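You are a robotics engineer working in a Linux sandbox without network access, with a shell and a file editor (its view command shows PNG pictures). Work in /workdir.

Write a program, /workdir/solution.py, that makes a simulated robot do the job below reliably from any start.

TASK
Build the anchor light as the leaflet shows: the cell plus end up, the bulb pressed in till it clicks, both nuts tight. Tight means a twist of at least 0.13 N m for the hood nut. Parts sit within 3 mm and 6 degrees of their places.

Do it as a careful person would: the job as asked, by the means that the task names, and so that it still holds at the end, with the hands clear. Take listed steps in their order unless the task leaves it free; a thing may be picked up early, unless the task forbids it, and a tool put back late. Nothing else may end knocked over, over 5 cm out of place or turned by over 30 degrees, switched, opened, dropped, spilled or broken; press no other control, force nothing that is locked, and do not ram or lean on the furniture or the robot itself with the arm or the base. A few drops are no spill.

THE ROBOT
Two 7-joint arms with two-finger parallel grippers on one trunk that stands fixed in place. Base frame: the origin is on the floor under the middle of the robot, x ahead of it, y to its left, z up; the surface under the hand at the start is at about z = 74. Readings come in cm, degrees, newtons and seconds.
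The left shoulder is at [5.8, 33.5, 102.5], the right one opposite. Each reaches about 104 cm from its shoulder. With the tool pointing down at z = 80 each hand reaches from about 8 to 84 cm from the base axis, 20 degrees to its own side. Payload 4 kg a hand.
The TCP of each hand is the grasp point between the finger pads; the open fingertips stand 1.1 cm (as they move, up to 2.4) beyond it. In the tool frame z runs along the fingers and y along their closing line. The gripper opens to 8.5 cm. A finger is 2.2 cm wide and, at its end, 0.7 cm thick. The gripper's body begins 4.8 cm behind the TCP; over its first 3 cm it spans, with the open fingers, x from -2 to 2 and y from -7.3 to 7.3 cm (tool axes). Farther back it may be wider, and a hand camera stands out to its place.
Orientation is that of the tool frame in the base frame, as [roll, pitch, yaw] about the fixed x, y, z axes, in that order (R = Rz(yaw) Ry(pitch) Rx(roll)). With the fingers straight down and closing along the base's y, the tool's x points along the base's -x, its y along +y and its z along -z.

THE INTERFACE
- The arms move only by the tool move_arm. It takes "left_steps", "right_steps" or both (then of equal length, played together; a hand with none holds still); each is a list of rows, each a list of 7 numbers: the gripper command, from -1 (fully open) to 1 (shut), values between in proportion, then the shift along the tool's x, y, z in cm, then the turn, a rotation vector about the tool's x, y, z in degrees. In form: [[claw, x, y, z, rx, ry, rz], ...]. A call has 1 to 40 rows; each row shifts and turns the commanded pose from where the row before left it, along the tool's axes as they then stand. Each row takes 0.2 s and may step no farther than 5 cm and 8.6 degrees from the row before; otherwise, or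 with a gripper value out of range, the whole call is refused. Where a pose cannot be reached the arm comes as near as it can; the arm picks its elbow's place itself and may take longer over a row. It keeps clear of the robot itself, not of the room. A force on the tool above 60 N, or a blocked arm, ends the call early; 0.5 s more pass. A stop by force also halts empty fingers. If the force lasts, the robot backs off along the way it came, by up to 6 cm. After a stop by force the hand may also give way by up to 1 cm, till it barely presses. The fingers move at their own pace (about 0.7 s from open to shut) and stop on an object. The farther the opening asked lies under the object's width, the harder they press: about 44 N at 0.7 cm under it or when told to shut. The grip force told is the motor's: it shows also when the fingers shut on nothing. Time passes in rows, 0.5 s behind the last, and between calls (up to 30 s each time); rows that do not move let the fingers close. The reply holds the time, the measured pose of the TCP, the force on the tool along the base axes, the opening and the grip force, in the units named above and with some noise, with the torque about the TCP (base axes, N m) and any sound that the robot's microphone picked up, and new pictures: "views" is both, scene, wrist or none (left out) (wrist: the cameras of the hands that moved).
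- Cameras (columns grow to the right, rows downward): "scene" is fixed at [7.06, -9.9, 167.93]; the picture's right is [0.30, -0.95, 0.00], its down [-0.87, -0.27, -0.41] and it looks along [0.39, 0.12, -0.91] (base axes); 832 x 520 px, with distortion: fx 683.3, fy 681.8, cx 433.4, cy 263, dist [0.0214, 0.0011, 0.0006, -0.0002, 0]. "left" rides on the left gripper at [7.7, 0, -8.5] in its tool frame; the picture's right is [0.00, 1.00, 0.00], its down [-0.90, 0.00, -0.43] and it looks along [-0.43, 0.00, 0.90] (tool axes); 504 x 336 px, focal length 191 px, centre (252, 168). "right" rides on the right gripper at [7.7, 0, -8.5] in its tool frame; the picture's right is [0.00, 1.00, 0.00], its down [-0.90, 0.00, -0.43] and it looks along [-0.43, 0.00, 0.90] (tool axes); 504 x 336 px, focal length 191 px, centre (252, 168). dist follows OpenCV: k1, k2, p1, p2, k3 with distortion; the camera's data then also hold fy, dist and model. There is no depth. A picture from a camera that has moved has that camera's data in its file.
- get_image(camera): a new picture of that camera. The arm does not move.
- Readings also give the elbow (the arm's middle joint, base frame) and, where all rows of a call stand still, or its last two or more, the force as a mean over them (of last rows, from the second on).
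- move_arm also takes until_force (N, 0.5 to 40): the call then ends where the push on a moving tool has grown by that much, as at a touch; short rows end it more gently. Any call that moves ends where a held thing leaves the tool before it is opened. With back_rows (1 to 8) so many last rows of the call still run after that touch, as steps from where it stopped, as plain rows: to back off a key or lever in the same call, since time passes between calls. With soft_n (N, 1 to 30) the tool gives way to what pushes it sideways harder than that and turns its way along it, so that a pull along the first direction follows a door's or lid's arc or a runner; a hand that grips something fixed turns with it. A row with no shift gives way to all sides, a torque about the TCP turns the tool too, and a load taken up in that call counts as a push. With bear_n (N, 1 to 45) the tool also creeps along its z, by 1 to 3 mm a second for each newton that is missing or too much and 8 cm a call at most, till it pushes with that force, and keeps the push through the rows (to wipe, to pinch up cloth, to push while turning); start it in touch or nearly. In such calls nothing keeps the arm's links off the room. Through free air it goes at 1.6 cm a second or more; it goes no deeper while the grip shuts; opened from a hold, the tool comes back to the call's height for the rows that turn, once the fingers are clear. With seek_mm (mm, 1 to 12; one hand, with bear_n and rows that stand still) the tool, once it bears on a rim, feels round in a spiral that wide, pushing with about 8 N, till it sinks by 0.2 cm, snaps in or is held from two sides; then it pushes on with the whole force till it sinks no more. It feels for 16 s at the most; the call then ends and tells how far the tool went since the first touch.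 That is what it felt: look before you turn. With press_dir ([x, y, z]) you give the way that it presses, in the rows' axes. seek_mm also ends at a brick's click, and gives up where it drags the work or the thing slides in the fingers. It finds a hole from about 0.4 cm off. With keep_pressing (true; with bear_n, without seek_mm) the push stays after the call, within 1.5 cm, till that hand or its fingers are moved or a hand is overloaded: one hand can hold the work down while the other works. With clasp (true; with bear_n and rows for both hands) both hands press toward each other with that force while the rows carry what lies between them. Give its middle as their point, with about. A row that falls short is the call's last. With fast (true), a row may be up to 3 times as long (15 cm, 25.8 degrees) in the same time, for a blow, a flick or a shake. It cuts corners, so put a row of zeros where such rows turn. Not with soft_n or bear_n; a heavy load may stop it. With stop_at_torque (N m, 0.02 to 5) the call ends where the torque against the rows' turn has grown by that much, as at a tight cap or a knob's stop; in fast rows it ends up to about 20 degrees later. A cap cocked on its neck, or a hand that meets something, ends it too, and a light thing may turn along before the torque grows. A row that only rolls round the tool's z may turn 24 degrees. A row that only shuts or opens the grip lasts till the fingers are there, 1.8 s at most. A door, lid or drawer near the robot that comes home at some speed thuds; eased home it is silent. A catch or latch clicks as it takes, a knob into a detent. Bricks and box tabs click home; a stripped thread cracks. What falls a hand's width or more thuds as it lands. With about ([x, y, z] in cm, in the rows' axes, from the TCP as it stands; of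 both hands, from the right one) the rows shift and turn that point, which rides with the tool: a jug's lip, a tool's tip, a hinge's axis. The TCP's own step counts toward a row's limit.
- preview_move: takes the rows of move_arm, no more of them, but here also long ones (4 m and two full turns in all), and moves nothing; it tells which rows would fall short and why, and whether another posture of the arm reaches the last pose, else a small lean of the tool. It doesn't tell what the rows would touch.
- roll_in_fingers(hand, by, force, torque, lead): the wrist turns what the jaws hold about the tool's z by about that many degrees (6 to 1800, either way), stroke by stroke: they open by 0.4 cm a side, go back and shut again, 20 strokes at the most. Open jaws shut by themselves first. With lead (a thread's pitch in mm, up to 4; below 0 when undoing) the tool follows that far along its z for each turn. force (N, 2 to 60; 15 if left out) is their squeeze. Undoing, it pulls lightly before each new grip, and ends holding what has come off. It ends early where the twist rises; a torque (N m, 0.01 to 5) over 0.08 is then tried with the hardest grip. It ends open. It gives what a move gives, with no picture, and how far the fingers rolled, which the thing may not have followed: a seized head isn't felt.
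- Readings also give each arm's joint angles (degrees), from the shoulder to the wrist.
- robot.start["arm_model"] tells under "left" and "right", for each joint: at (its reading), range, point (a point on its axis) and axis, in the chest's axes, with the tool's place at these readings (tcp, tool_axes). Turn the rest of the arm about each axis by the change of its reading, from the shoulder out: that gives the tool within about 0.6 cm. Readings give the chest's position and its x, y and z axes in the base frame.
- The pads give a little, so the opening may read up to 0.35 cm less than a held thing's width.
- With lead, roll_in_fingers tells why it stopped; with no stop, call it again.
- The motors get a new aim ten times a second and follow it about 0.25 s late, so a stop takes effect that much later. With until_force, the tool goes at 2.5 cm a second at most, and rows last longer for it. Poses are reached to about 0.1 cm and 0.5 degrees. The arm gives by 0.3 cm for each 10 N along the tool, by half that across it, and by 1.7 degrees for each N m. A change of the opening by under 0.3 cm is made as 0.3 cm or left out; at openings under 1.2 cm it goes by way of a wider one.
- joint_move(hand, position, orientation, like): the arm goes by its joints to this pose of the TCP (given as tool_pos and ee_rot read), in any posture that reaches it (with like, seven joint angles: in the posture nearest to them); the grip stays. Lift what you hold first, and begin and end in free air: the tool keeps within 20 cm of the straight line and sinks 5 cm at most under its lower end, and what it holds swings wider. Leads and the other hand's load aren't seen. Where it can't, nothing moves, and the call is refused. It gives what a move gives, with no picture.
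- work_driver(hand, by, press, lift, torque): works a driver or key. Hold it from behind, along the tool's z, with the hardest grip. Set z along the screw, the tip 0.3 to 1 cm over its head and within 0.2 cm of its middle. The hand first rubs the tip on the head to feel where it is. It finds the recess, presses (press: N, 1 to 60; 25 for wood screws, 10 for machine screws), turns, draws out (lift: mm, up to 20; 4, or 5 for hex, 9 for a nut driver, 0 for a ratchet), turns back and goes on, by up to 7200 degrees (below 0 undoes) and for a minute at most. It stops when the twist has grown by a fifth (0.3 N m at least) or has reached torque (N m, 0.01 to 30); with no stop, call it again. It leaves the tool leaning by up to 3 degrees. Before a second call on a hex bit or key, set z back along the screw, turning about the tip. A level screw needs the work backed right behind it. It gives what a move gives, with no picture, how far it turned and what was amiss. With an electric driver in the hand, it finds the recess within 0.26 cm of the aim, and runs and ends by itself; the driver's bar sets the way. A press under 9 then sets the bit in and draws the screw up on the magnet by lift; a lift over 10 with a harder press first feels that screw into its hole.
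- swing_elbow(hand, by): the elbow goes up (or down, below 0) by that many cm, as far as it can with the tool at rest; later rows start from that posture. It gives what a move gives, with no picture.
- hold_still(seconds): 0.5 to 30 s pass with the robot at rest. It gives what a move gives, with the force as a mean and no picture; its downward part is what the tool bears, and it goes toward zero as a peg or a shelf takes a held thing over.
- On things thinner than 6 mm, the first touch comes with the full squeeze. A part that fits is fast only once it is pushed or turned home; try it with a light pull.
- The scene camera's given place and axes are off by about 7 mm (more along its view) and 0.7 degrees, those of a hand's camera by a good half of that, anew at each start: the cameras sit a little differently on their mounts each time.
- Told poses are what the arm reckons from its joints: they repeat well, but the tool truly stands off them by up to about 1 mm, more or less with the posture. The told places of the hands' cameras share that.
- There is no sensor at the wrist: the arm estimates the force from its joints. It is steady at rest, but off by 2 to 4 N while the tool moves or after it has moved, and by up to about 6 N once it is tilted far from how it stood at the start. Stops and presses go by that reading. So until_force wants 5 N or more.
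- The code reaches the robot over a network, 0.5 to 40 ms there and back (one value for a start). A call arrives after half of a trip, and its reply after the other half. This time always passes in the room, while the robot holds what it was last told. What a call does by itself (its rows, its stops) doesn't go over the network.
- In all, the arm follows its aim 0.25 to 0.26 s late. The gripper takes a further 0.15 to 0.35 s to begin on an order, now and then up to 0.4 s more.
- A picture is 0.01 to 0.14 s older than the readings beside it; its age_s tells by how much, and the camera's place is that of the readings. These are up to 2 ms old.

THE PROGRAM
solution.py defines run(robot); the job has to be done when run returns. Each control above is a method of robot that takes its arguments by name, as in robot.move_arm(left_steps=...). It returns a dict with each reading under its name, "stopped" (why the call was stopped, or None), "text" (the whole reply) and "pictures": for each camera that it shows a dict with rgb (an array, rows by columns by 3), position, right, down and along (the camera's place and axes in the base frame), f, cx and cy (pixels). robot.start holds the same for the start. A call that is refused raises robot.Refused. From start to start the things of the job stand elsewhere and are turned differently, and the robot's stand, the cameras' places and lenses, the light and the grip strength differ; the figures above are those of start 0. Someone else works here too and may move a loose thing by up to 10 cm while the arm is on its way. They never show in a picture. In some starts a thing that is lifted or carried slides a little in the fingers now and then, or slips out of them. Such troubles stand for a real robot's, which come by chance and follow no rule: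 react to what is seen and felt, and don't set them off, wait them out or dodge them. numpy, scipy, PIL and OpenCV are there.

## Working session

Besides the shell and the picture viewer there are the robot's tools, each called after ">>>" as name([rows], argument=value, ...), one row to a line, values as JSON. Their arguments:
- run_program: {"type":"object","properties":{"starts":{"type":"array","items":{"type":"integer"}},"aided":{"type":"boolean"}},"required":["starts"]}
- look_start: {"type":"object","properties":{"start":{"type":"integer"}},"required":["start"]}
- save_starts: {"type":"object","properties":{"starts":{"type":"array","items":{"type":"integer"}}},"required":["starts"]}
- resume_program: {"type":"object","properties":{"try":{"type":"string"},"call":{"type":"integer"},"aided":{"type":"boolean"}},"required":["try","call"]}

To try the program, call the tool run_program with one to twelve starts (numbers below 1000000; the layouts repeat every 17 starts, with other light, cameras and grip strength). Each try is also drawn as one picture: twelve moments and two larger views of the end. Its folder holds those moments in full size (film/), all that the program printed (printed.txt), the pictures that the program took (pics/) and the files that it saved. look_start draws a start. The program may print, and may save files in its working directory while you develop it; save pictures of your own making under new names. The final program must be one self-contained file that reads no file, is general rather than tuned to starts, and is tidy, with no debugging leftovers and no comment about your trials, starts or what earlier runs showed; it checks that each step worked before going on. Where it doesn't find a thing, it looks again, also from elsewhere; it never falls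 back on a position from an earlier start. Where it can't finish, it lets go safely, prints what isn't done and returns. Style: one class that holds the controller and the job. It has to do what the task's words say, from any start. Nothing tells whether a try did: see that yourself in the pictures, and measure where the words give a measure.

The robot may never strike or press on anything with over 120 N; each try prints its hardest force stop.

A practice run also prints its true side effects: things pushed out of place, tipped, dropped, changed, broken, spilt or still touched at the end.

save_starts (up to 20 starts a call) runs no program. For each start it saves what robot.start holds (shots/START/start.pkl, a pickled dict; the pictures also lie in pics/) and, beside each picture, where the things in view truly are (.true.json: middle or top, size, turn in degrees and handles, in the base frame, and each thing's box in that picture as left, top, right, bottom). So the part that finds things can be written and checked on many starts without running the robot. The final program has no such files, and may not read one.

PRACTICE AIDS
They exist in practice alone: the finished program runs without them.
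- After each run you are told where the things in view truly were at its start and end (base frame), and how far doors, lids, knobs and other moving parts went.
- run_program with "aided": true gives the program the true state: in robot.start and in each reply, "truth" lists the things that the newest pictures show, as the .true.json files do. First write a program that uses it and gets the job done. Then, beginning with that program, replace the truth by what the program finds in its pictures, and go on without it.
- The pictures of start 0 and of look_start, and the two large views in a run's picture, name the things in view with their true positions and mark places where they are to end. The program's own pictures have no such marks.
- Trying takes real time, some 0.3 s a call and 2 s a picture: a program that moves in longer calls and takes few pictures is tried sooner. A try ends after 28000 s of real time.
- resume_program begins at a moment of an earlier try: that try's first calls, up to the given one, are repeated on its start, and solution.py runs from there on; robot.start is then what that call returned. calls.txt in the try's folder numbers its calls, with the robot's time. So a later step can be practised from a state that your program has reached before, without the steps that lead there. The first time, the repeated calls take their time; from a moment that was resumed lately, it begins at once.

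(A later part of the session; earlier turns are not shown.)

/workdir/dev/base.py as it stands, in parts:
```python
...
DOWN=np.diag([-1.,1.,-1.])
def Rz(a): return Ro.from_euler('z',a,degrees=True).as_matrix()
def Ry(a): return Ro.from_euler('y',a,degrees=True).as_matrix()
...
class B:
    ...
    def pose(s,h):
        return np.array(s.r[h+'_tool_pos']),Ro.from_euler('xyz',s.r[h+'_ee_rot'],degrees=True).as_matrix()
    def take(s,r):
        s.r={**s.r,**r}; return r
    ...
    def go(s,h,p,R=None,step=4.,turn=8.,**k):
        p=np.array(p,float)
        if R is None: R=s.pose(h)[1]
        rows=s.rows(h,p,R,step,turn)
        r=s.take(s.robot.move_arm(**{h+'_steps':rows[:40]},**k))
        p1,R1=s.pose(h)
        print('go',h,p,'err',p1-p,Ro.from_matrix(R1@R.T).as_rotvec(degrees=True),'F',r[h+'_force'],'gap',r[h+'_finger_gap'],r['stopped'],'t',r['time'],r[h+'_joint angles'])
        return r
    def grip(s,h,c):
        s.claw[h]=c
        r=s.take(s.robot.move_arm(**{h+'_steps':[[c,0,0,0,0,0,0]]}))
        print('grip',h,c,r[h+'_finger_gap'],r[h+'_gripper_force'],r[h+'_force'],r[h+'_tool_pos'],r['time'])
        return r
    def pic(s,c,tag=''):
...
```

```bash
cd /workdir; ls runs/002_start0 runs/002_start0/*/; cat runs/002_start0/printed.txt | cut -c1-260 | head -40; head -5 runs/002_start0/calls.txt | cut -c1-300
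```

```text
runs/002_start0:
calls.txt
film
film.png
p000_left_leaf.pkl
p001_left_leaf.pkl
p002_left_leaf.pkl
p003_left_leaf.pkl
p004_left_leaf.pkl
p005_left_leaf.pkl
p006_left_base.pkl
p007_left_base.pkl
p008_left_deck.pkl
p009_left_cell.pkl
p010_left_bulb.pkl
p011_right_nut.pkl
p012_right_lens.pkl
pics
printed.txt
solution.py

runs/002_start0/film/:
00_0s.png
01_6s.png
02_6s.png
03_12s.png
04_18s.png
05_18s.png
06_25s.png
07_25s.png
08_31s.png
09_37s.png
10_37s.png
11_37s.png

runs/002_start0/pics/:
000_left.json
000_left.png
000_right.json
000_right.png
000_scene.json
000_scene.png
003_left.json
003_left.png
006_left.json
006_left.png
008_left.json
008_left.png
010_left.json
010_left.png
012_left.json
012_left.png
015_left.json
015_left.png
016_left.json
016_left.png
019_left.json
019_left.png
022_left.json
022_left.png
025_left.json
025_left.png
029_left.json
029_left.png
032_left.json
032_left.png
037_right.json
037_right.png
040_right.json
040_right.png
dict_keys(['stopped', 'text', 'time', 'left_tool_pos', 'left_ee_rot', 'left_force', 'left_torque', 'left_finger_gap', 'left_gripper_force', 'left_joint angles', 'left_elbow', 'right_tool_pos', 'right_ee_rot', 'right_force', 'right_torque', 'right_finger_gap', 
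[{'name': 'blue cell', 'centre': [34.6, 10.0, 77.9], 'size': [3.3, 3.3, 6.1], 'yaw': 121.0, 'tilt': 0, 'foot_top_z': [74.9, 81.0]}, {'name': 'lamp deck', 'centre': [57.6, 7.5, 76.9], 'size': [10.0, 6.9, 4.0], 'yaw': -1.0, 'tilt': 0, 'foot_top_z': [74.9, 78.9]}
go right [ 45. -45. 105.] err [-0.04 -0.01  0.09] [ 0.2 -0.2  0.1] F [0.0, 0.5, 0.1] gap 8.51 None t 1.5 [-62.2, 28.0, -69.5, 88.0, 26.1, 82.2, 171.4]
go left [ 62.   4. 102.] err [0.05 0.04 0.03] [ 0.   0.1 -0. ] F [-1.6, 0.4, -0.4] gap 8.51 None t 4.0 [11.7, 33.4, -41.7, 85.1, 58.6, 54.9, 106.5]
go left [ 62. -14. 102.] err [-0.13 -0.08 -0.07] [ 0.08  0.1  -0.04] F [1.0, 1.3, 0.3] gap 8.51 None t 5.7 [36.1, 49.7, -38.5, 53.4, 61.9, 72.3, 106.8]
go left [ 66. -18.  96.] err [0.07 0.12 0.07] [0.08 0.1  0.06] F [-0.1, 2.4, -1.1] gap 8.51 None t 6.9 [40.0, 60.4, -35.9, 40.2, 63.3, 71.0, 110.8]
go left [66. -5. 96.] err [ 0.07 -0.16 -0.04] [-0.  -0.3 -0. ] F [-0.8, 1.0, 0.5] gap 8.51 None t 9.0 [23.9, 47.3, -37.2, 70.7, 64.7, 57.9, 102.5]
go left [66.  8. 96.] err [-0.12 -0.04 -0.04] [-0.25 -0.   -0.07] F [0.5, -0.1, 1.2] gap 8.51 None t 10.3 [6.7, 38.4, -39.5, 89.1, 65.4, 46.2, 103.7]
go left [64.  8. 89.] err [0.13 0.13 0.1 ] [-0.16 -0.    0.09] F [1.2, 0.7, 0.9] gap 8.51 None t 11.9 [10.8, 41.1, -32.8, 97.1, 75.9, 38.9, 89.1]
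time: 11.9
left_tool_pos: [64.13, 8.13, 89.1]
left_ee_rot: [-179.8, 35.0, -179.8]
left_force: [1.2, 0.7, 0.9]
left_torque: [-0.14, 0.18, 0.04]
left_finger_gap: 8.51
left_gripper_force: 0.1
left_joint angles: [10.8, 41.1, -32.8, 97.1, 75.9, 38.9, 89.1]
left_elbow: [33.02, 28.5, 134.41]
right_tool_pos: [44.99, -45.02, 105.02]
right_ee_rot: [179.9, 0.0, 180.0]
right_force: [-0.2, 0.1, 1.3]
right_torque: [0.22, 0.11, 0.01]
right_finger_gap: 8.51
right_gripper_force: 0.0
right_joint angles: [-61.7, 28.0, -69.2, 87.9, 26.2, 82.3, 171.2]
right_elbow: [14.31, -50.41, 139.88]
left joints allow a turn about the tool's z of: [80.0, -360.0]
chest position: [0.01, -0.0, 102.45]
chest axes: [[1.0, 0.0, 0.0], [0.0, 1.0, 0.0], [0.0, 0.0, 1.0]]
dict_keys(['stopped', 'text', 'taken', 'truth', 'pictures'])
taken
go left [ 60.   8. 102.] err [-0.07 -0.09 -0.14] [0.5 0.2 0.1] F [0.0, -0.1, 0.3] gap 8.51 None t 14.5 [8.7, 48.6, -46.9, 48.2, 33.5, 93.8, 138.2]
go left [48. -5. 94.] err [-0.11  0.01 -0.02] [ 0. -0. -0.] F [-1.1, 2.0, -0.2] gap 8.51 None t 16.0 [20.7, 47.2, -46.0, 68.0, 32.7, 77.4, 116.2]
go left [46.5 -5.  94. ] err [ 0.15  0.   -0.03] [-0.19  0.12 -0.2 ] F [-1.4, -1.2, -1.2] gap 8.51 None t 18.1 [16.5, 50.7, -58.9, 70.1, 42.0, 80.7, 169.1]
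go left [50.  8. 94.] err [-0.08  0.05  0.08] [ 0.  -0.3  0.4] F [-1.1, -1.2, 0.4] gap 8.51 None t 20.4 [2.3, 40.3, -48.9, 82.6, 31.3, 71.0, 125.1]
go left [57.6  7.5 82. ] err [-0.01 -0.1  -0.03] [ 0.1 -0.  -0.3] F [0.3, 1.8, 0.3] gap 8.51 None t 21.8 [5.9, 56.1, -42.4, 74.3, 38.6, 64.1, 128.1]
go left [50.  8. 90.] err [0.   0.08 0.06] [ 0.1 -0.  -0.2] F [-0.1, 0.9, -2.6] gap 8.51 None t 23.1 [2.9, 43.1, -47.1, 85.7, 33.3, 65.9, 124.0]
go left [34.6 10.  84. ] err [-0.08 -0.12  0.09] [-0.3 -0.4  0.3] F [2.3, 0.9, -1.5] gap 8.51 None t 24.6 [6.2, 33.9, -46.0, 117.6, 36.3, 42.9, 104.7]
go left [36.9 21.8 84. ] err [ 0.06 -0.03 -0.07] [ 0.1  0.5 -0.2] F [-1.4, -2.4, -1.9] gap 8.51 None t 26.2 [-16.0, 31.9, -48.8, 123.4, 37.0, 41.0, 122.3]
go left [36.9 21.8 78.5] err [-0.08  0.04 -0.02] [-0.2 -0.1 -0. ] F [-1.1, -0.4, -1.0] gap 8.51 None t 27.2 [-8.5, 37.4, -38.8, 127.2, 47.6, 30.8, 112.7]
1 1.5 s move_arm
2 4.0 s move_arm
3 4.0 s get_image
4 5.7 s move_arm
5 5.7 s get_image
```

```bash
cd /workdir; cat > dev/mont.py <<'E'
import sys,pickle,numpy as np,cv2
# usage: mont.py out cols scale rot files...
out,cols,sc,rot=sys.argv[1],int(sys.argv[2]),float(sys.argv[3]),int(sys.argv[4])
ims=[]
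for f in sys.argv[5:]:
    crop=None
    if ':' in f: f,c=f.split(':'); crop=list(map(int,c.split(',')))
    im=pickle.load(open(f,'rb'))['rgb'][:,:,::-1] if f.endswith('pkl') else cv2.imread(f)
    if crop: im=im[crop[1]:crop[3],crop[0]:crop[2]]
    if rot: im=im[::-1,::-1]
    im=cv2.resize(np.ascontiguousarray(im),None,fx=sc,fy=sc,interpolation=cv2.INTER_CUBIC if sc>=1 else cv2.INTER_AREA)
    cv2.putText(im,f.split('/')[-1][:-4],(3,12),0,0.4,(0,255,255),1)
    ims.append(im)
h=max(i.shape[0] for i in ims);w=max(i.shape[1] for i in ims)
W=np.zeros((h*((len(ims)+cols-1)//cols),w*cols,3),np.uint8)
for k,i in enumerate(ims): W[k//cols*h:k//cols*h+i.shape[0],k%cols*w:k%cols*w+i.shape[1]]=i
cv2.imwrite(out,W)
E
python3 dev/mont.py /tmp/m.png 2 1.8 1 runs/002_start0/p00[1-5]*.pkl
```

```text
(no output)
```

View /tmp/m.png

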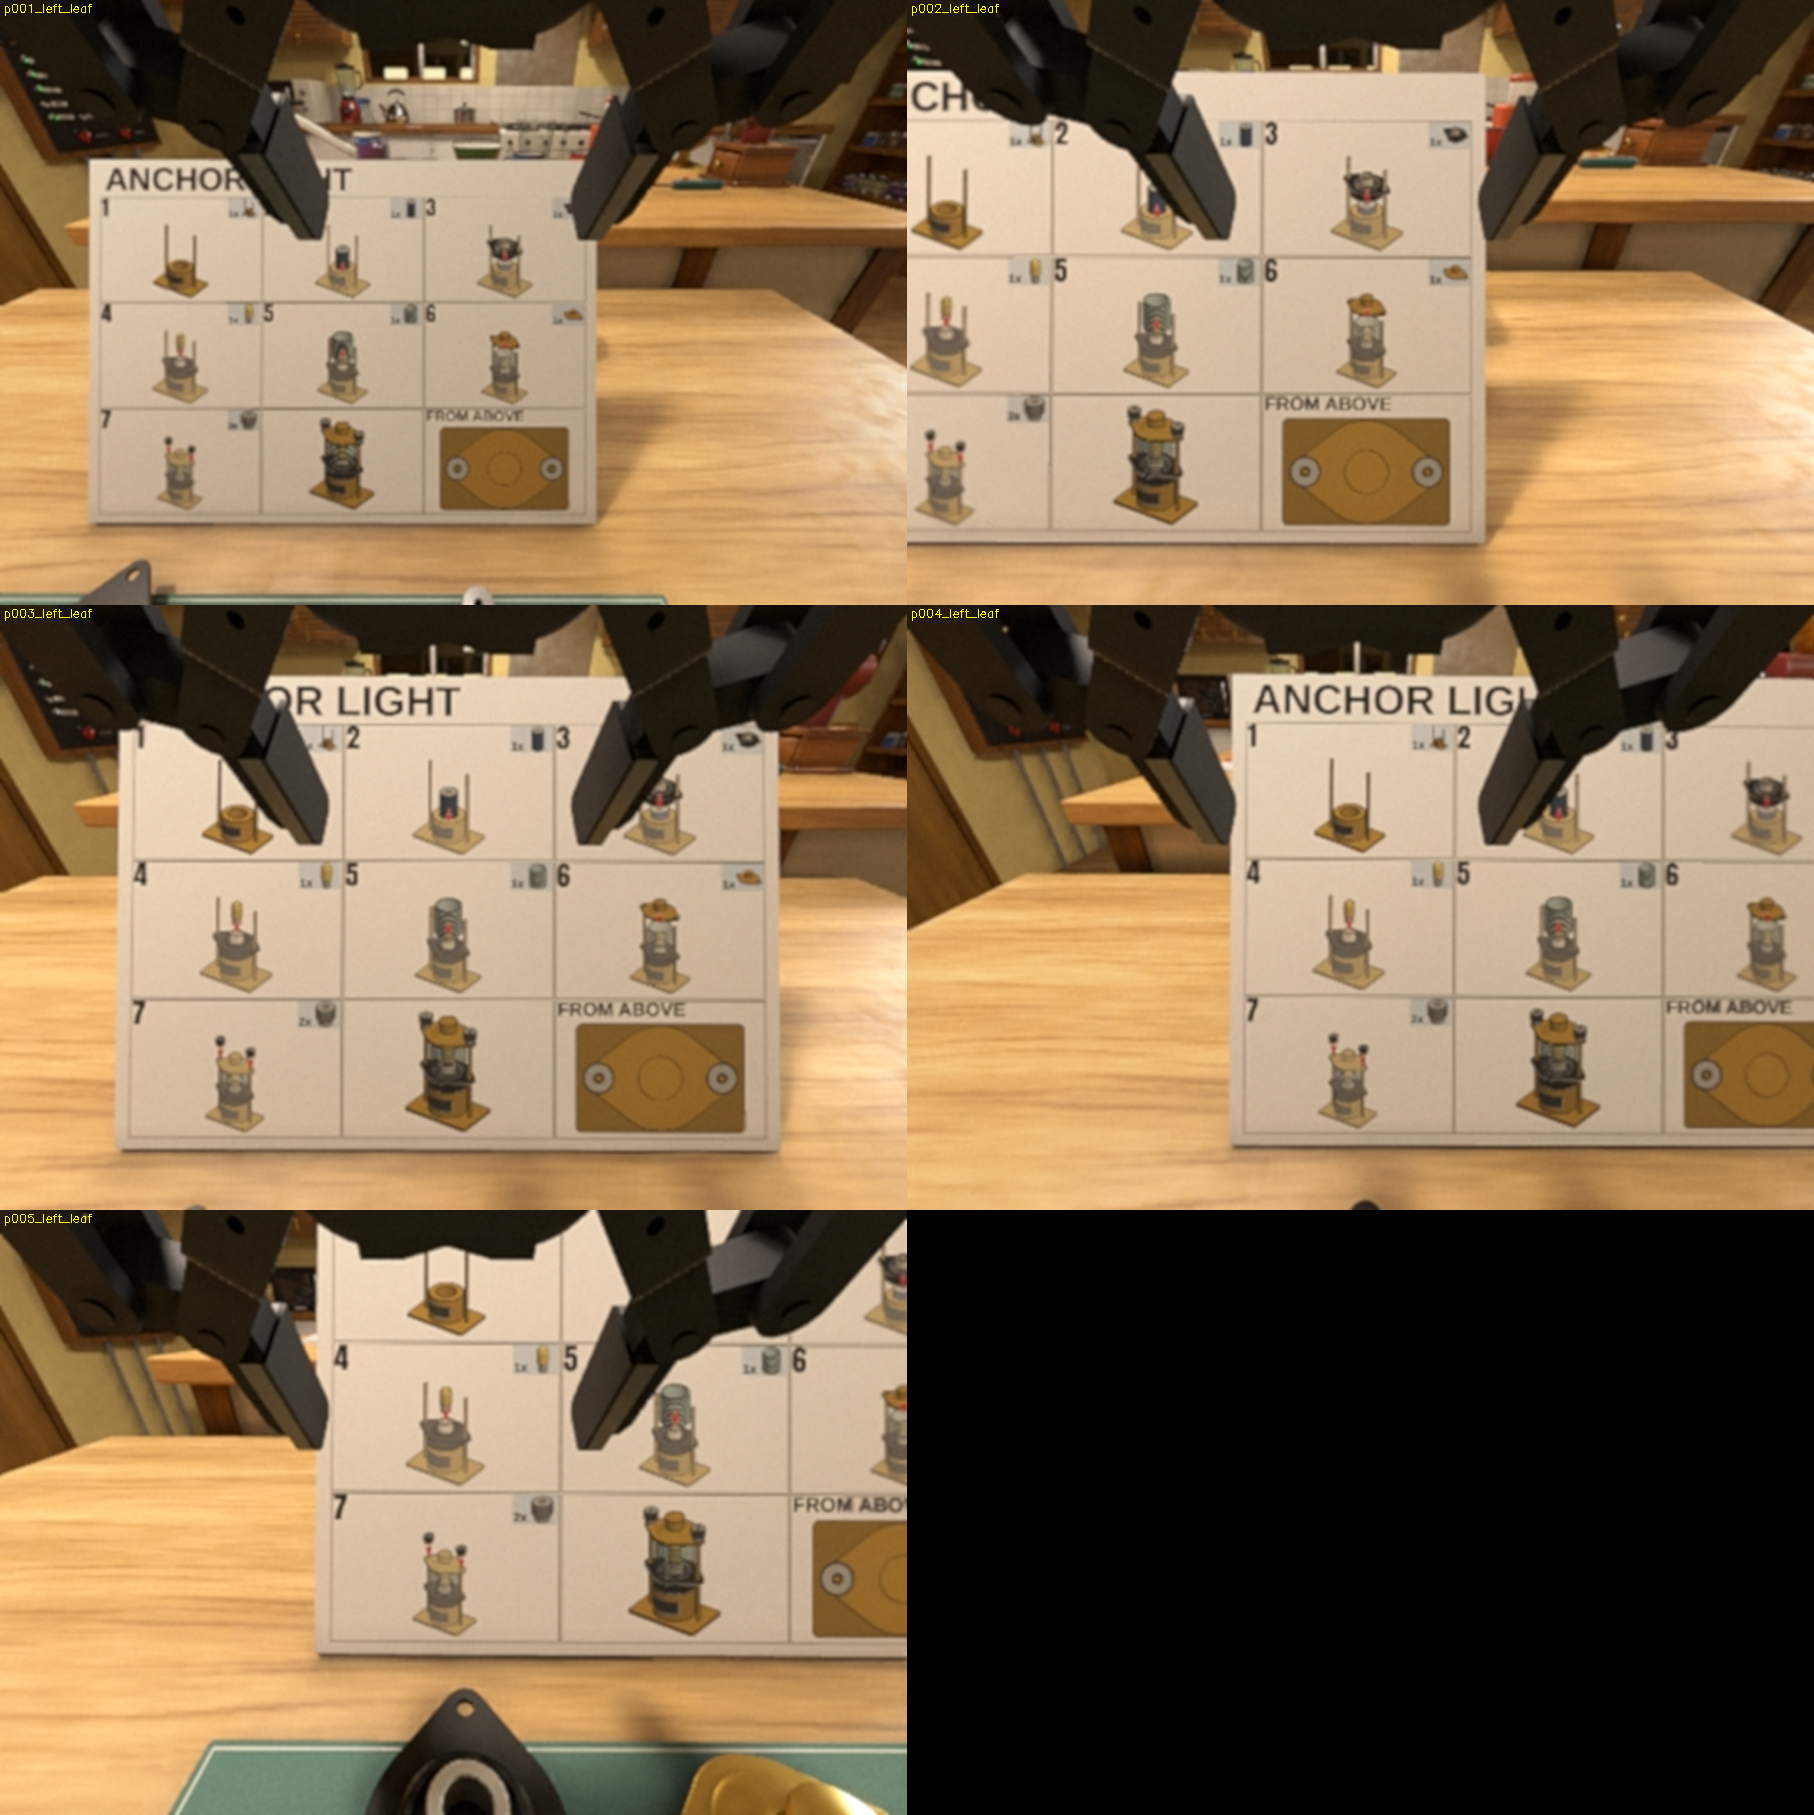

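```bash
cd /workdir; python3 dev/mont.py /tmp/m.png 3 2 1 $(for f in runs/002_start0/p00[6-9]*.pkl runs/002_start0/p01[0-1]*.pkl; do echo $f:110,0,400,300; done)
```

```text
(no output)
```

View /tmp/m.png

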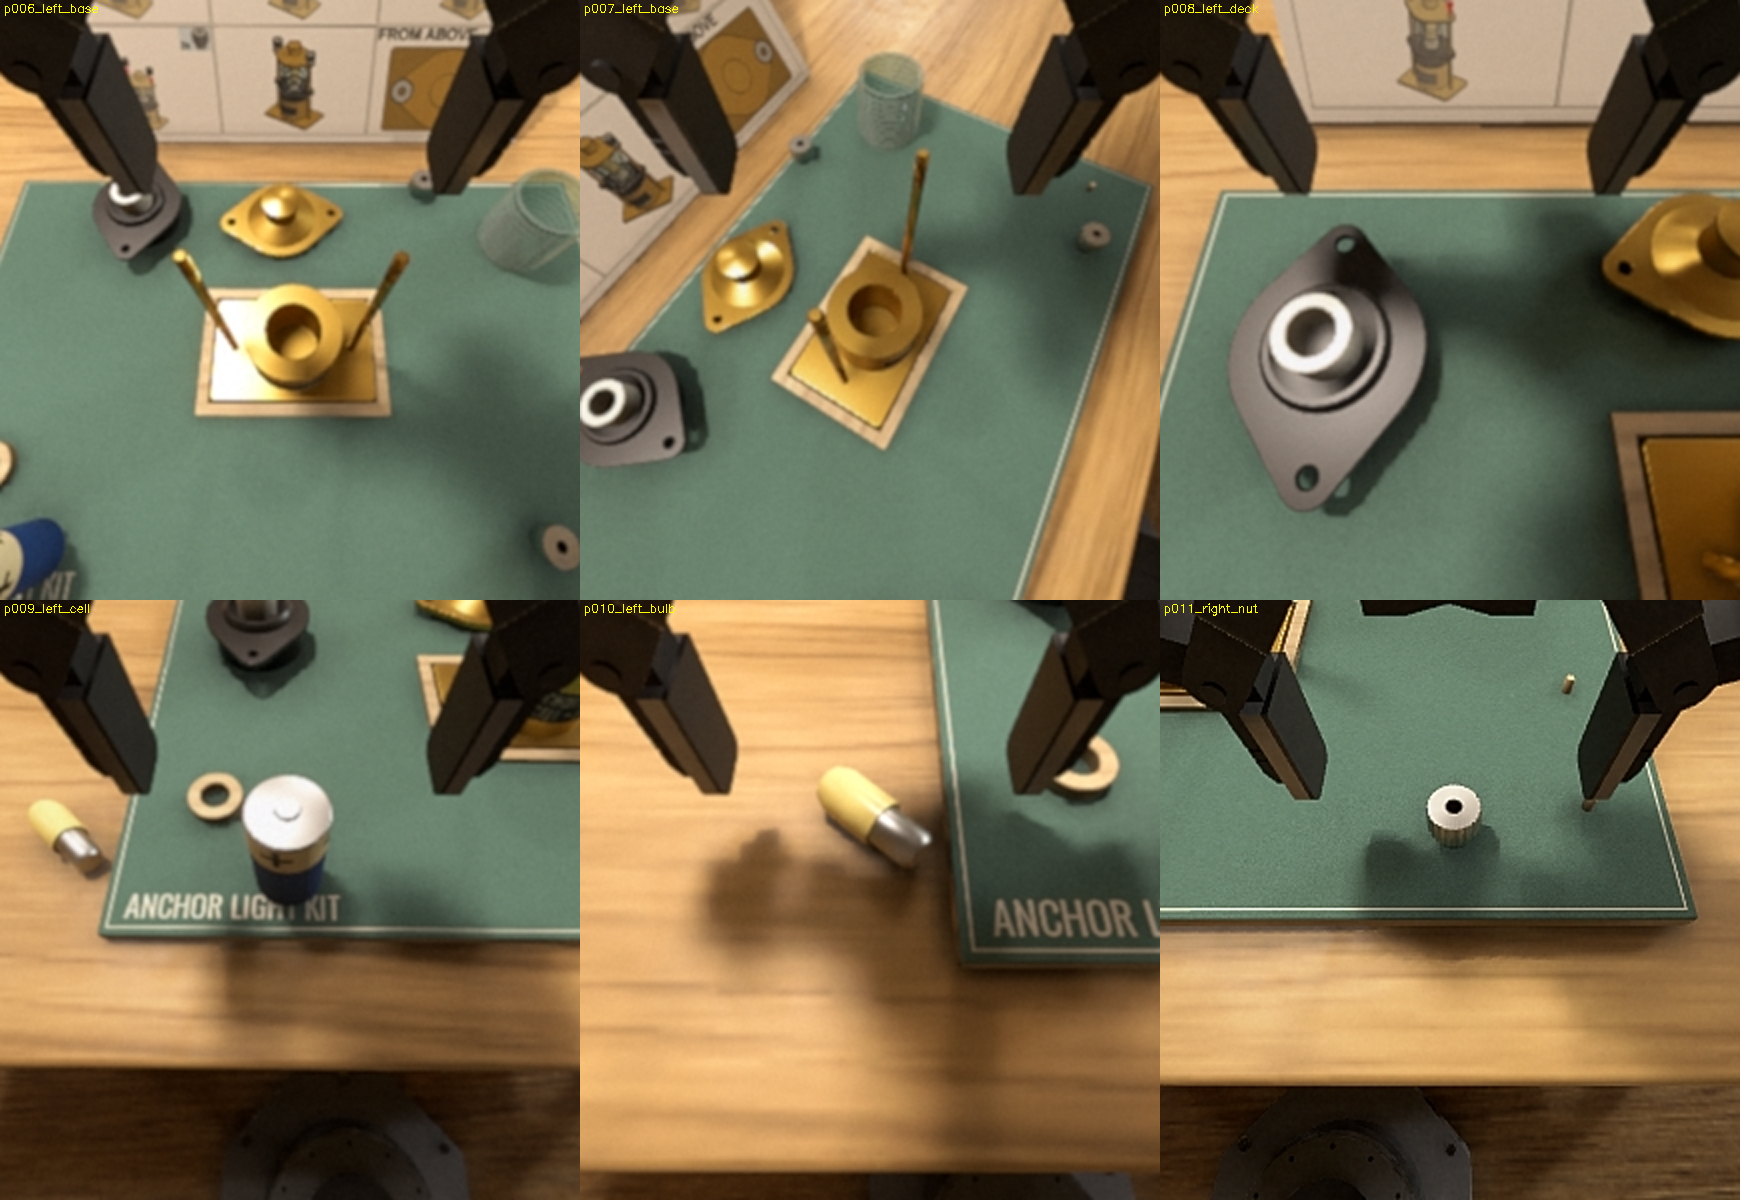

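```bash
cd /workdir; cat > /tmp/a.py <<'E'
import glob,pickle,numpy as np
from scipy.spatial.transform import Rotation as Ro
np.set_printoptions(precision=3,suppress=True,linewidth=200)
for f in sorted(glob.glob('runs/002_start0/p0*.pkl')):
    p=pickle.load(open(f,'rb'));d=p['read'];c=p['cam']
    R=Ro.from_euler('xyz',d[c+'_ee_rot'],degrees=True).as_matrix()
    print(c,R.T@(p['position']-d[c+'_tool_pos']),R.T@p['along'],R.T@p['right'],p['age_s'])
E
python3 /tmp/a.py
cat > dev/e2.py <<'E'
def lookat(b,h,target,az,el,dist,tag):
    # camera looks at target from azimuth az (direction of view), el below horizontal
    R=Rz(az)@Ry(-(90-el-25.5-8))@DOWN
    v=np.array([np.cos(np.radians(az))*np.cos(np.radians(el)),np.sin(np.radians(az))*np.cos(np.radians(el)),-np.sin(np.radians(el))])
    p=np.array(target)-v*dist-R@[7.7,0,-8.5]
    b.go(h,p,R); b.robot.hold_still(seconds=0.5); b.pic(h,tag)
def run(robot):
    b=B(robot)
    b.go('left',[40,45,105],DOWN)
    h='right'
    for yaw,p in [(0,[46,-8,100]),(60,[46,-8,98]),(120,[46,-8,100]),(180,[46,-8,98]),(240,[46,-8,100]),(180,[44,-14,94]),(90,[40,-14,94]),(0,[40,-18,94])]:
        b.go(h,p,Rz(yaw)@DOWN); b.pic(h,'cal')
    b.go(h,[46.5,-5,94],DOWN)
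    for yaw in (0,45,90,135,180):
        b.go(h,[46.5,-5,93],Rz(yaw)@DOWN); b.pic(h,'base')
    b.go(h,[46.5,-5,95],Rz(90)@DOWN)
    b.go(h,[46.5,-5,95],DOWN)
    lookat(b,h,[46.5,-5,82],0,35,20,'side')
    b.go(h,[46.5,-12,100],Rz(30)@DOWN)
    b.go(h,[57,-4,95],Rz(30)@DOWN)
    for yaw in (30,90,180):
        b.go(h,[57.1,-4,83],Rz(yaw)@DOWN) if yaw!=30 else b.go(h,[57.1,-4,88],Rz(yaw)@DOWN)
        b.pic(h,'hood')
        if yaw==30: b.go(h,[57.1,-4,88],Rz(90)@DOWN)
        if yaw==90: break
    b.go(h,[57,-4,92],Rz(90)@DOWN)
    b.go(h,[55.2,-22.7,90],Rz(90)@DOWN)
    for yaw in (90,0):
        b.go(h,[55.2,-22.7,84],Rz(yaw)@DOWN); b.pic(h,'lens')
    b.go(h,[40,-22.7,90],DOWN)
    b.go(h,[35.2,-19.8,79],DOWN); b.pic(h,'nut')
    # small corrections
    for i in range(6): b.go(h,[35.2,-19.8,79],DOWN)
    for i in range(4):
        r=b.take(robot.move_arm(right_steps=[[-1,0,0,0,0,0,0]])); print(b.pose(h)[0],r['right_ee_rot'])
    for i in range(6):
        r=b.take(robot.move_arm(right_steps=[[-1,0.03,0,0,0,0,0]])); print(b.pose(h)[0],r['right_ee_rot'])
    b.go(h,[35.2,-19.8,84],DOWN)
    for c in (-0.5,0,0.5,0.8,1):
        b.grip(h,c); b.pic(h,'grip')
    b.claw[h]=1
    b.go(h,[38,-15,79],DOWN)
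    b.go(h,[38,-15,76],DOWN,step=0.3,until_force=6); print(b.r['text'])
    b.go(h,[38,-15,90],DOWN)
E
cat dev/base.py dev/e2.py > solution.py
```

```text
left [ 7.693 -0.05  -8.513] [-0.431  0.002  0.903] [ 0.002  1.    -0.001] 0.02
left [ 7.687 -0.085 -8.521] [-0.43   0.002  0.903] [ 0.003  1.    -0.001] 0.047
left [ 7.699 -0.055 -8.504] [-0.431  0.001  0.902] [ 0.002  1.    -0.001] 0.05
left [ 7.674 -0.06  -8.509] [-0.43   0.001  0.903] [ 0.002  1.    -0.001] 0.043
left [ 7.673 -0.045 -8.498] [-0.43   0.001  0.903] [ 0.002  1.    -0.   ] 0.042
left [ 7.649 -0.041 -8.481] [-0.43  -0.     0.903] [0.001 1.    0.001] 0.045
left [ 7.71 -0.07 -8.47] [-0.431 -0.002  0.902] [0.001 1.    0.002] 0.028
left [ 7.651 -0.053 -8.523] [-0.431  0.001  0.903] [ 0.002  1.    -0.001] 0.047
left [ 7.73  -0.046 -8.52 ] [-0.43   0.     0.903] [0.002 1.    0.001] 0.027
left [ 7.691 -0.074 -8.474] [-0.431 -0.001  0.902] [0.002 1.    0.002] 0.029
left [ 7.685 -0.08  -8.523] [-0.43   0.001  0.903] [0.002 1.    0.   ] 0.032
right [ 7.609 -0.003 -8.363] [-0.431 -0.     0.902] [0.002 1.    0.001] 0.022
right [ 7.609 -0.028 -8.364] [-0.431 -0.     0.902] [0.002 1.    0.001] 0.052
```

>>> run_program(starts=[0], aided=true)

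```text
start 0: the program ran to its end; ended at 65 s after 79 calls; force stops 0; side effects: none; picture: runs/003_start0/film.png
truly, at the start (base frame, cm): blue cell middle [34.6, 10.0, 77.9], turned 121.0 degrees; lamp deck middle [57.6, 7.5, 76.9], turned -1.0 degrees; ribbed lens middle [55.2, -22.7, 78.0], turned 166.0 degrees; lamp hood middle [57.1, -4.0, 76.7], turned 96.0 degrees; yellow bulb middle [36.9, 21.8, 74.9], turned 138.0 degrees; hood nut middle [35.2, -19.8, 75.9], turned -117.0 degrees; hood nut middle [60.2, -15.8, 75.9], turned 149.0 degrees; anchor light base middle [46.5, -5.0, 82.4], turned -90.0 degrees; anchor light kit board middle [46.5, -5.0, 74.8], turned -90.0 degrees; anchor light leaflet middle [76.0, -5.0, 87.3], turned -90.0 degrees
truly, at the end (base frame, cm): blue cell middle [34.6, 10.0, 77.9], turned 121.0 degrees; lamp deck middle [57.6, 7.5, 76.9], turned -1.0 degrees; ribbed lens middle [55.2, -22.7, 78.0], turned 165.0 degrees; lamp hood middle [57.1, -4.0, 76.7], turned 96.0 degrees; yellow bulb middle [36.9, 21.8, 74.9], turned 138.0 degrees; hood nut middle [35.2, -19.8, 75.9], turned -117.0 degrees; hood nut middle [60.2, -15.8, 75.9], turned 148.0 degrees; anchor light base middle [46.5, -5.0, 82.4], turned -90.0 degrees; anchor light kit board middle [46.5, -5.0, 74.8], turned -90.0 degrees; anchor light leaflet middle [76.0, -5.0, 87.3], turned -90.0 degrees
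 -94.7, 127.7, 78.8, 87.3, 75.1]
[ 35.23 -19.87  78.96] [-180.0, 0.0, -179.8]
[ 35.23 -19.87  78.96] [-180.0, 0.0, -179.8]
[ 35.22 -19.87  78.96] [-180.0, 0.0, -179.8]
[ 35.23 -19.87  78.96] [-180.0, 0.0, -179.8]
[ 35.23 -19.87  78.96] [-180.0, 0.0, -179.8]
[ 35.23 -19.87  78.96] [-180.0, 0.0, -179.8]
[ 35.09 -19.79  78.95] [-180.0, 0.0, -179.8]
[ 35.09 -19.79  78.95] [-180.0, 0.0, -179.8]
[ 35.09 -19.79  78.95] [-180.0, 0.0, -179.8]
[ 35.09 -19.79  78.95] [-180.0, 0.0, -179.8]
go right [ 35.2 -19.8  84. ] err [-0.1  -0.09  0.03] [ 0.  -0.1  0.2] F [-0.9, -0.2, -1.0] gap 8.51 None t 54.6 [-23.8, 74.1, -101.1, 125.3, 70.8, 89.6, 77.2]
grip right -0.5 6.44 0.1 [0.8, -0.4, -1.2] [35.1, -19.89, 84.03] 55.9
grip right 0 4.24 0.1 [0.9, -0.6, -1.2] [35.1, -19.89, 84.03] 57.2
grip right 0.5 2.13 0.2 [0.9, -0.5, -1.2] [35.1, -19.89, 84.03] 58.3
grip right 0.8 0.84 0.0 [0.8, -0.4, -1.2] [35.1, -19.89, 84.03] 59.4
grip right 1 0.0 35.7 [0.9, -0.4, -1.2] [35.1, -19.89, 84.03] 60.5
go right [ 38. -15.  79.] err [-0.01  0.06 -0.14] [-0.3  0.4  0.2] F [-0.5, 0.0, 2.7] gap 0.0 None t 61.5 [-15.8, 79.9, -92.9, 118.8, 79.3, 87.8, 77.2]
go right [ 38. -15.  76.] err [0.   0.07 1.25] [ 0.  -0.2  0.2] F [-0.4, -0.4, 1.6] gap 0.0 stopped in row 8 (right hand): the force on the tool changed by as much as was asked; the commanded pose now lies on the row's line, as far along as the tool got t 63.6 [-15.7, 81.0, -90.7, 119.9, 82.0, 86.2, 76.2]
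time: 63.6
left_tool_pos: [40.02, 45.04, 104.98]
left_ee_rot: [-180.0, 0.0, 180.0]
left_force: [-0.4, 0.4, 0.3]
left_torque: [-0.08, -0.11, 0.02]
left_finger_gap: 8.51
left_gripper_force: 0.2
left_joint angles: [-75.1, 24.5, -78.9, 95.8, 24.3, 80.2, 172.8]
left_elbow: [9.3, 49.6, 141.0]
right_tool_pos: [38.0, -14.93, 77.25]
right_ee_rot: [180.0, 0.2, -179.8]
right_force: [-0.4, -0.4, 1.6]
right_torque: [0.12, 0.19, 0.03]
right_finger_gap: 0.0
right_gripper_force: 34.3
right_joint angles: [-15.7, 81.0, -90.7, 119.9, 82.0, 86.2, 76.2]
right_elbow: [45.61, -45.4, 109.71]
right joints allow a turn about the tool's z of: [360.0, -100.0]
chest position: [0.01, -0.0, 102.45]
chest axes: [[1.0, 0.0, 0.0], [0.0, 1.0, 0.0], [0.0, 0.0, 1.0]]
stopped in row 8 (right hand): the force on the tool changed by as much as was asked; the commanded pose now lies on the row's line, as far along as the tool got
go right [ 38. -15.  90.] err [-0.07 -0.02  0.04] [ 0.1 -0.  -0.3] F [-0.9, 0.5, -0.5] gap 0.0 None t 65.0 [-17.6, 68.8, -103.8, 112.5, 65.1, 93.8, 81.4]
```

```bash
cd /workdir; head -36 runs/003_start0/printed.txt | cut -c1-200; python3 dev/mont.py /tmp/m.png 3 2 1 $(for f in runs/003_start0/p0{08,10,13,15,16,18}*.pkl; do echo $f:110,0,400,270; done)
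```

```text
go left [ 40.  45. 105.] err [0.02 0.06 0.03] [-0.2 -0.1 -0. ] F [-0.4, 0.0, -0.7] gap 8.51 None t 2.1 [-75.4, 24.6, -79.2, 95.6, 24.3, 80.3, 173.0]
go right [ 46.  -8. 100.] err [0.03 0.08 0.01] [-0.2  0.1 -0.1] F [-0.2, -0.4, 0.6] gap 8.51 None t 3.8 [1.6, 33.4, -51.6, 82.4, 26.4, 77.0, 125.3]
go right [46. -8. 98.] err [ 0.03 -0.06  0.02] [ 0.26 -0.15  0.3 ] F [-0.6, 1.0, 0.2] gap 8.51 None t 6.0 [-5.8, 42.8, -70.3, 85.1, 40.4, 80.2, 174.1]
go right [ 46.  -8. 100.] err [-0.18  0.01 -1.19] [  0.32  -0.03 -34.1 ] F [-1.1, 0.4, -0.9] gap 8.51 None t 7.4 [-1.8, 74.0, -117.3, 84.6, 74.9, 117.4, 175.4]
go right [46. -8. 98.] err [-0.31 -0.03  0.84] [  0.24   0.07 -94.1 ] F [0.0, 0.7, 0.1] gap 8.51 None t 8.1 [-1.8, 73.9, -117.2, 84.9, 74.7, 117.3, 175.2]
go right [ 46.  -8. 100.] err [-0.43  0.08 -1.24] [   0.34    0.18 -153.6 ] F [-0.7, 0.3, 1.0] gap 8.51 None t 8.8 [-1.7, 74.0, -117.2, 85.1, 74.7, 117.2, 175.4]
go right [ 44. -14.  94.] err [1.48 6.   4.74] [  0.86  -0.26 -93.1 ] F [-0.2, 0.0, 0.5] gap 8.51 None t 9.6 [-1.9, 73.9, -117.3, 85.9, 74.8, 117.0, 175.4]
go right [ 40. -14.  94.] err [-0.07  0.01  0.06] [-0.1 -0.1 -0.4] F [-0.5, 0.6, -0.2] gap 8.51 None t 10.7 [-14.1, 71.0, -111.0, 104.8, 65.6, 104.3, 172.3]
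go right [ 40. -18.  94.] err [ 0.05 -0.03 -0.14] [0.2 0.1 0.2] F [-0.4, 0.8, 0.8] gap 8.51 None t 13.6 [-25.7, 57.5, -98.7, 107.8, 56.5, 87.4, 96.4]
go right [46.5 -5.  94. ] err [ 0.06  0.02 -0.08] [-0.1  0.2 -0.1] F [-0.6, 0.8, -0.2] gap 8.51 None t 15.7 [-2.9, 60.7, -88.4, 84.4, 60.5, 91.5, 98.5]
go right [46.5 -5.  93. ] err [-0.04 -0.06  0.07] [-0.1  0.2 -0.1] F [-0.2, -0.6, -0.2] gap 8.51 None t 17.1 [-3.1, 61.3, -87.9, 85.4, 61.0, 90.5, 98.1]
go right [46.5 -5.  93. ] err [0.02 0.06 0.01] [ 0.14 -0.14  0.6 ] F [-1.3, -0.3, 0.6] gap 8.51 None t 18.8 [-2.8, 66.2, -94.8, 85.7, 66.6, 96.0, 140.4]
go right [46.5 -5.  93. ] err [-0.02  0.03 -0.04] [-0.1  0.  -2.3] F [0.4, -0.7, -0.3] gap 8.51 None t 20.7 [2.6, 81.9, -117.0, 85.9, 83.0, 117.3, 175.6]
go right [46.5 -5.  93. ] err [-0.21  0.    0.  ] [  0.02  -0.32 -47.  ] F [-0.2, 0.2, -0.3] gap 8.51 None t 21.4 [2.6, 81.8, -116.9, 86.5, 82.9, 117.2, 175.4]
go right [46.5 -5.  93. ] err [-0.32 -0.02 -0.02] [  0.15  -0.32 -92.  ] F [-0.4, 0.6, -0.1] gap 8.51 None t 22.2 [2.5, 81.8, -116.9, 86.7, 82.8, 117.2, 175.2]
go right [46.5 -5.  95. ] err [-0.44  0.04 -1.71] [-0.1 -0.3 -1.5] F [1.3, 0.1, -0.1] gap 8.51 None t 22.9 [2.7, 81.4, -117.0, 86.5, 82.5, 117.3, 175.6]
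go right [46.5 -5.  95. ] err [ 0.02  0.   -0.04] [ 0.3 -0.2 -0.4] F [-1.1, 0.5, 0.0] gap 8.51 None t 25.8 [-3.2, 61.2, -91.0, 84.1, 61.5, 93.4, 97.5]
go right [40.4  -5.   88.39] err [ 0.01 -0.13  0.07] [-0.09 -0.2   0.16] F [0.9, -1.1, -0.9] gap 8.51 None t 26.9 [3.1, 49.0, -77.4, 116.3, 77.0, 71.7, 65.5]
go right [ 46.5 -12.  100. ] err [-0.01  0.02 -0.12] [0.09 0.05 0.1 ] F [-1.2, 0.5, -1.3] gap 8.51 None t 29.9 [-13.6, 56.2, -95.6, 85.6, 56.3, 97.0, 134.2]
go right [57. -4. 95.] err [ 0.03  0.05 -0.05] [0.07 0.27 0.1 ] F [-1.1, 0.0, 1.0] gap 8.51 None t 31.3 [3.2, 65.2, -85.4, 60.2, 65.8, 98.4, 145.9]
go right [57.1 -4.  88. ] err [ 0.05 -0.08  0.05] [ 0.19 -0.12  0.1 ] F [-0.3, -0.2, 0.1] gap 8.51 None t 32.4 [1.2, 70.4, -84.0, 67.2, 69.7, 92.1, 142.3]
go right [57.1 -4.  88. ] err [-0.03  0.    0.  ] [  0.02   0.1  -23.3 ] F [-0.2, 0.5, 1.0] gap 8.51 None t 34.4 [3.5, 83.6, -108.8, 67.1, 91.3, 109.7, 175.3]
go right [57.1 -4.  83. ] err [-0.02 -0.03  4.98] [ -0.1    0.02 -23.4 ] F [-0.2, 0.2, 1.1] gap 8.51 None t 35.1 [3.5, 83.6, -108.7, 67.1, 91.3, 109.7, 175.2]
go right [57. -4. 92.] err [ 0.09 -0.03 -4.  ] [ -0.1    0.02 -23.4 ] F [-0.3, 0.2, 1.2] gap 8.51 None t 35.8 [3.5, 83.6, -108.7, 67.1, 91.3, 109.7, 175.2]
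go right [ 55.2 -22.7  90. ] err [ 1.83 18.44 -2.01] [ -0.1    0.02 -23.4 ] F [-0.3, 0.4, -1.2] gap 8.51 None t 36.5 [3.9, 85.4, -112.2, 67.6, 94.3, 112.3, 175.2]
go right [ 55.2 -22.7  84. ] err [ 1.85 18.09  3.99] [ -0.   -0.  -23.1] F [-0.1, -0.2, -0.6] gap 8.51 None t 37.2 [3.4, 85.4, -112.1, 68.1, 94.0, 112.2, 175.4]
go right [ 55.2 -22.7  84. ] err [-0.04  0.05 -0.01] [-0.1 -0.1 -0.2] F [-1.1, 0.5, 0.2] gap 8.51 None t 39.5 [-24.6, 80.0, -97.3, 90.3, 80.0, 97.1, 112.8]
go right [ 40.  -22.7  90. ] err [-0.01 -0.2   0.11] [ 0.1 -0.3  0.4] F [-0.2, 0.2, -0.1] gap 8.51 None t 41.0 [-30.3, 70.7, -106.9, 114.7, 65.6, 96.3, 91.7]
go right [ 35.2 -19.8  79. ] err [-0.05  0.05 -0.06] [-0.2  0.1 -0.2] F [-1.4, -0.4, 1.2] gap 8.51 None t 42.3 [-22.5, 79.6, -94.7, 127.6, 78.7, 87.5, 74.6]
go right [ 35.2 -19.8  79. ] err [0.05 0.07 0.05] [-0.1  0.1 -0.2] F [-0.6, -0.6, 0.4] gap 8.51 None t 43.0 [-22.7, 79.5, -94.9, 127.5, 78.5, 87.5, 74.8]
go right [ 35.2 -19.8  79. ] err [-0.01 -0.06 -0.04] [-0.1  0.1  0.3] F [0.1, 0.5, 0.5] gap 8.51 None t 43.7 [-22.8, 79.6, -94.8, 127.7, 78.7, 87.5, 75.3]
go right [ 35.2 -19.8  79. ] err [-0.06  0.04 -0.04] [-0.1  0.1  0.3] F [0.3, -0.1, 0.6] gap 8.51 None t 44.4 [-22.6, 79.6, -94.8, 127.7, 78.7, 87.4, 75.1]
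go right [ 35.2 -19.8  79. ] err [ 0.04 -0.05  0.05] [ 0.4  0.3 -0.2] F [-0.3, 0.4, 1.5] gap 8.51 None t 45.1 [-23.3, 79.7, -95.1, 127.6, 78.6, 87.2, 75.3]
go right [ 35.2 -19.8  79. ] err [-0.01  0.04  0.03] [ 0.1 -0.3 -0.2] F [-0.8, 0.3, 0.3] gap 8.51 None t 45.8 [-22.7, 79.3, -94.8, 128.0, 79.0, 87.2, 74.3]
go right [ 35.2 -19.8  79. ] err [ 0.02 -0.07 -0.05] [-0.  -0.   0.2] F [-1.0, 0.5, -0.3] gap 8.51 None t 46.6 [-22.8, 79.5, -94.7, 127.7, 78.8, 87.3, 75.1]
[ 35.23 -19.87  78.96] [-180.0, 0.0, -179.8]
```

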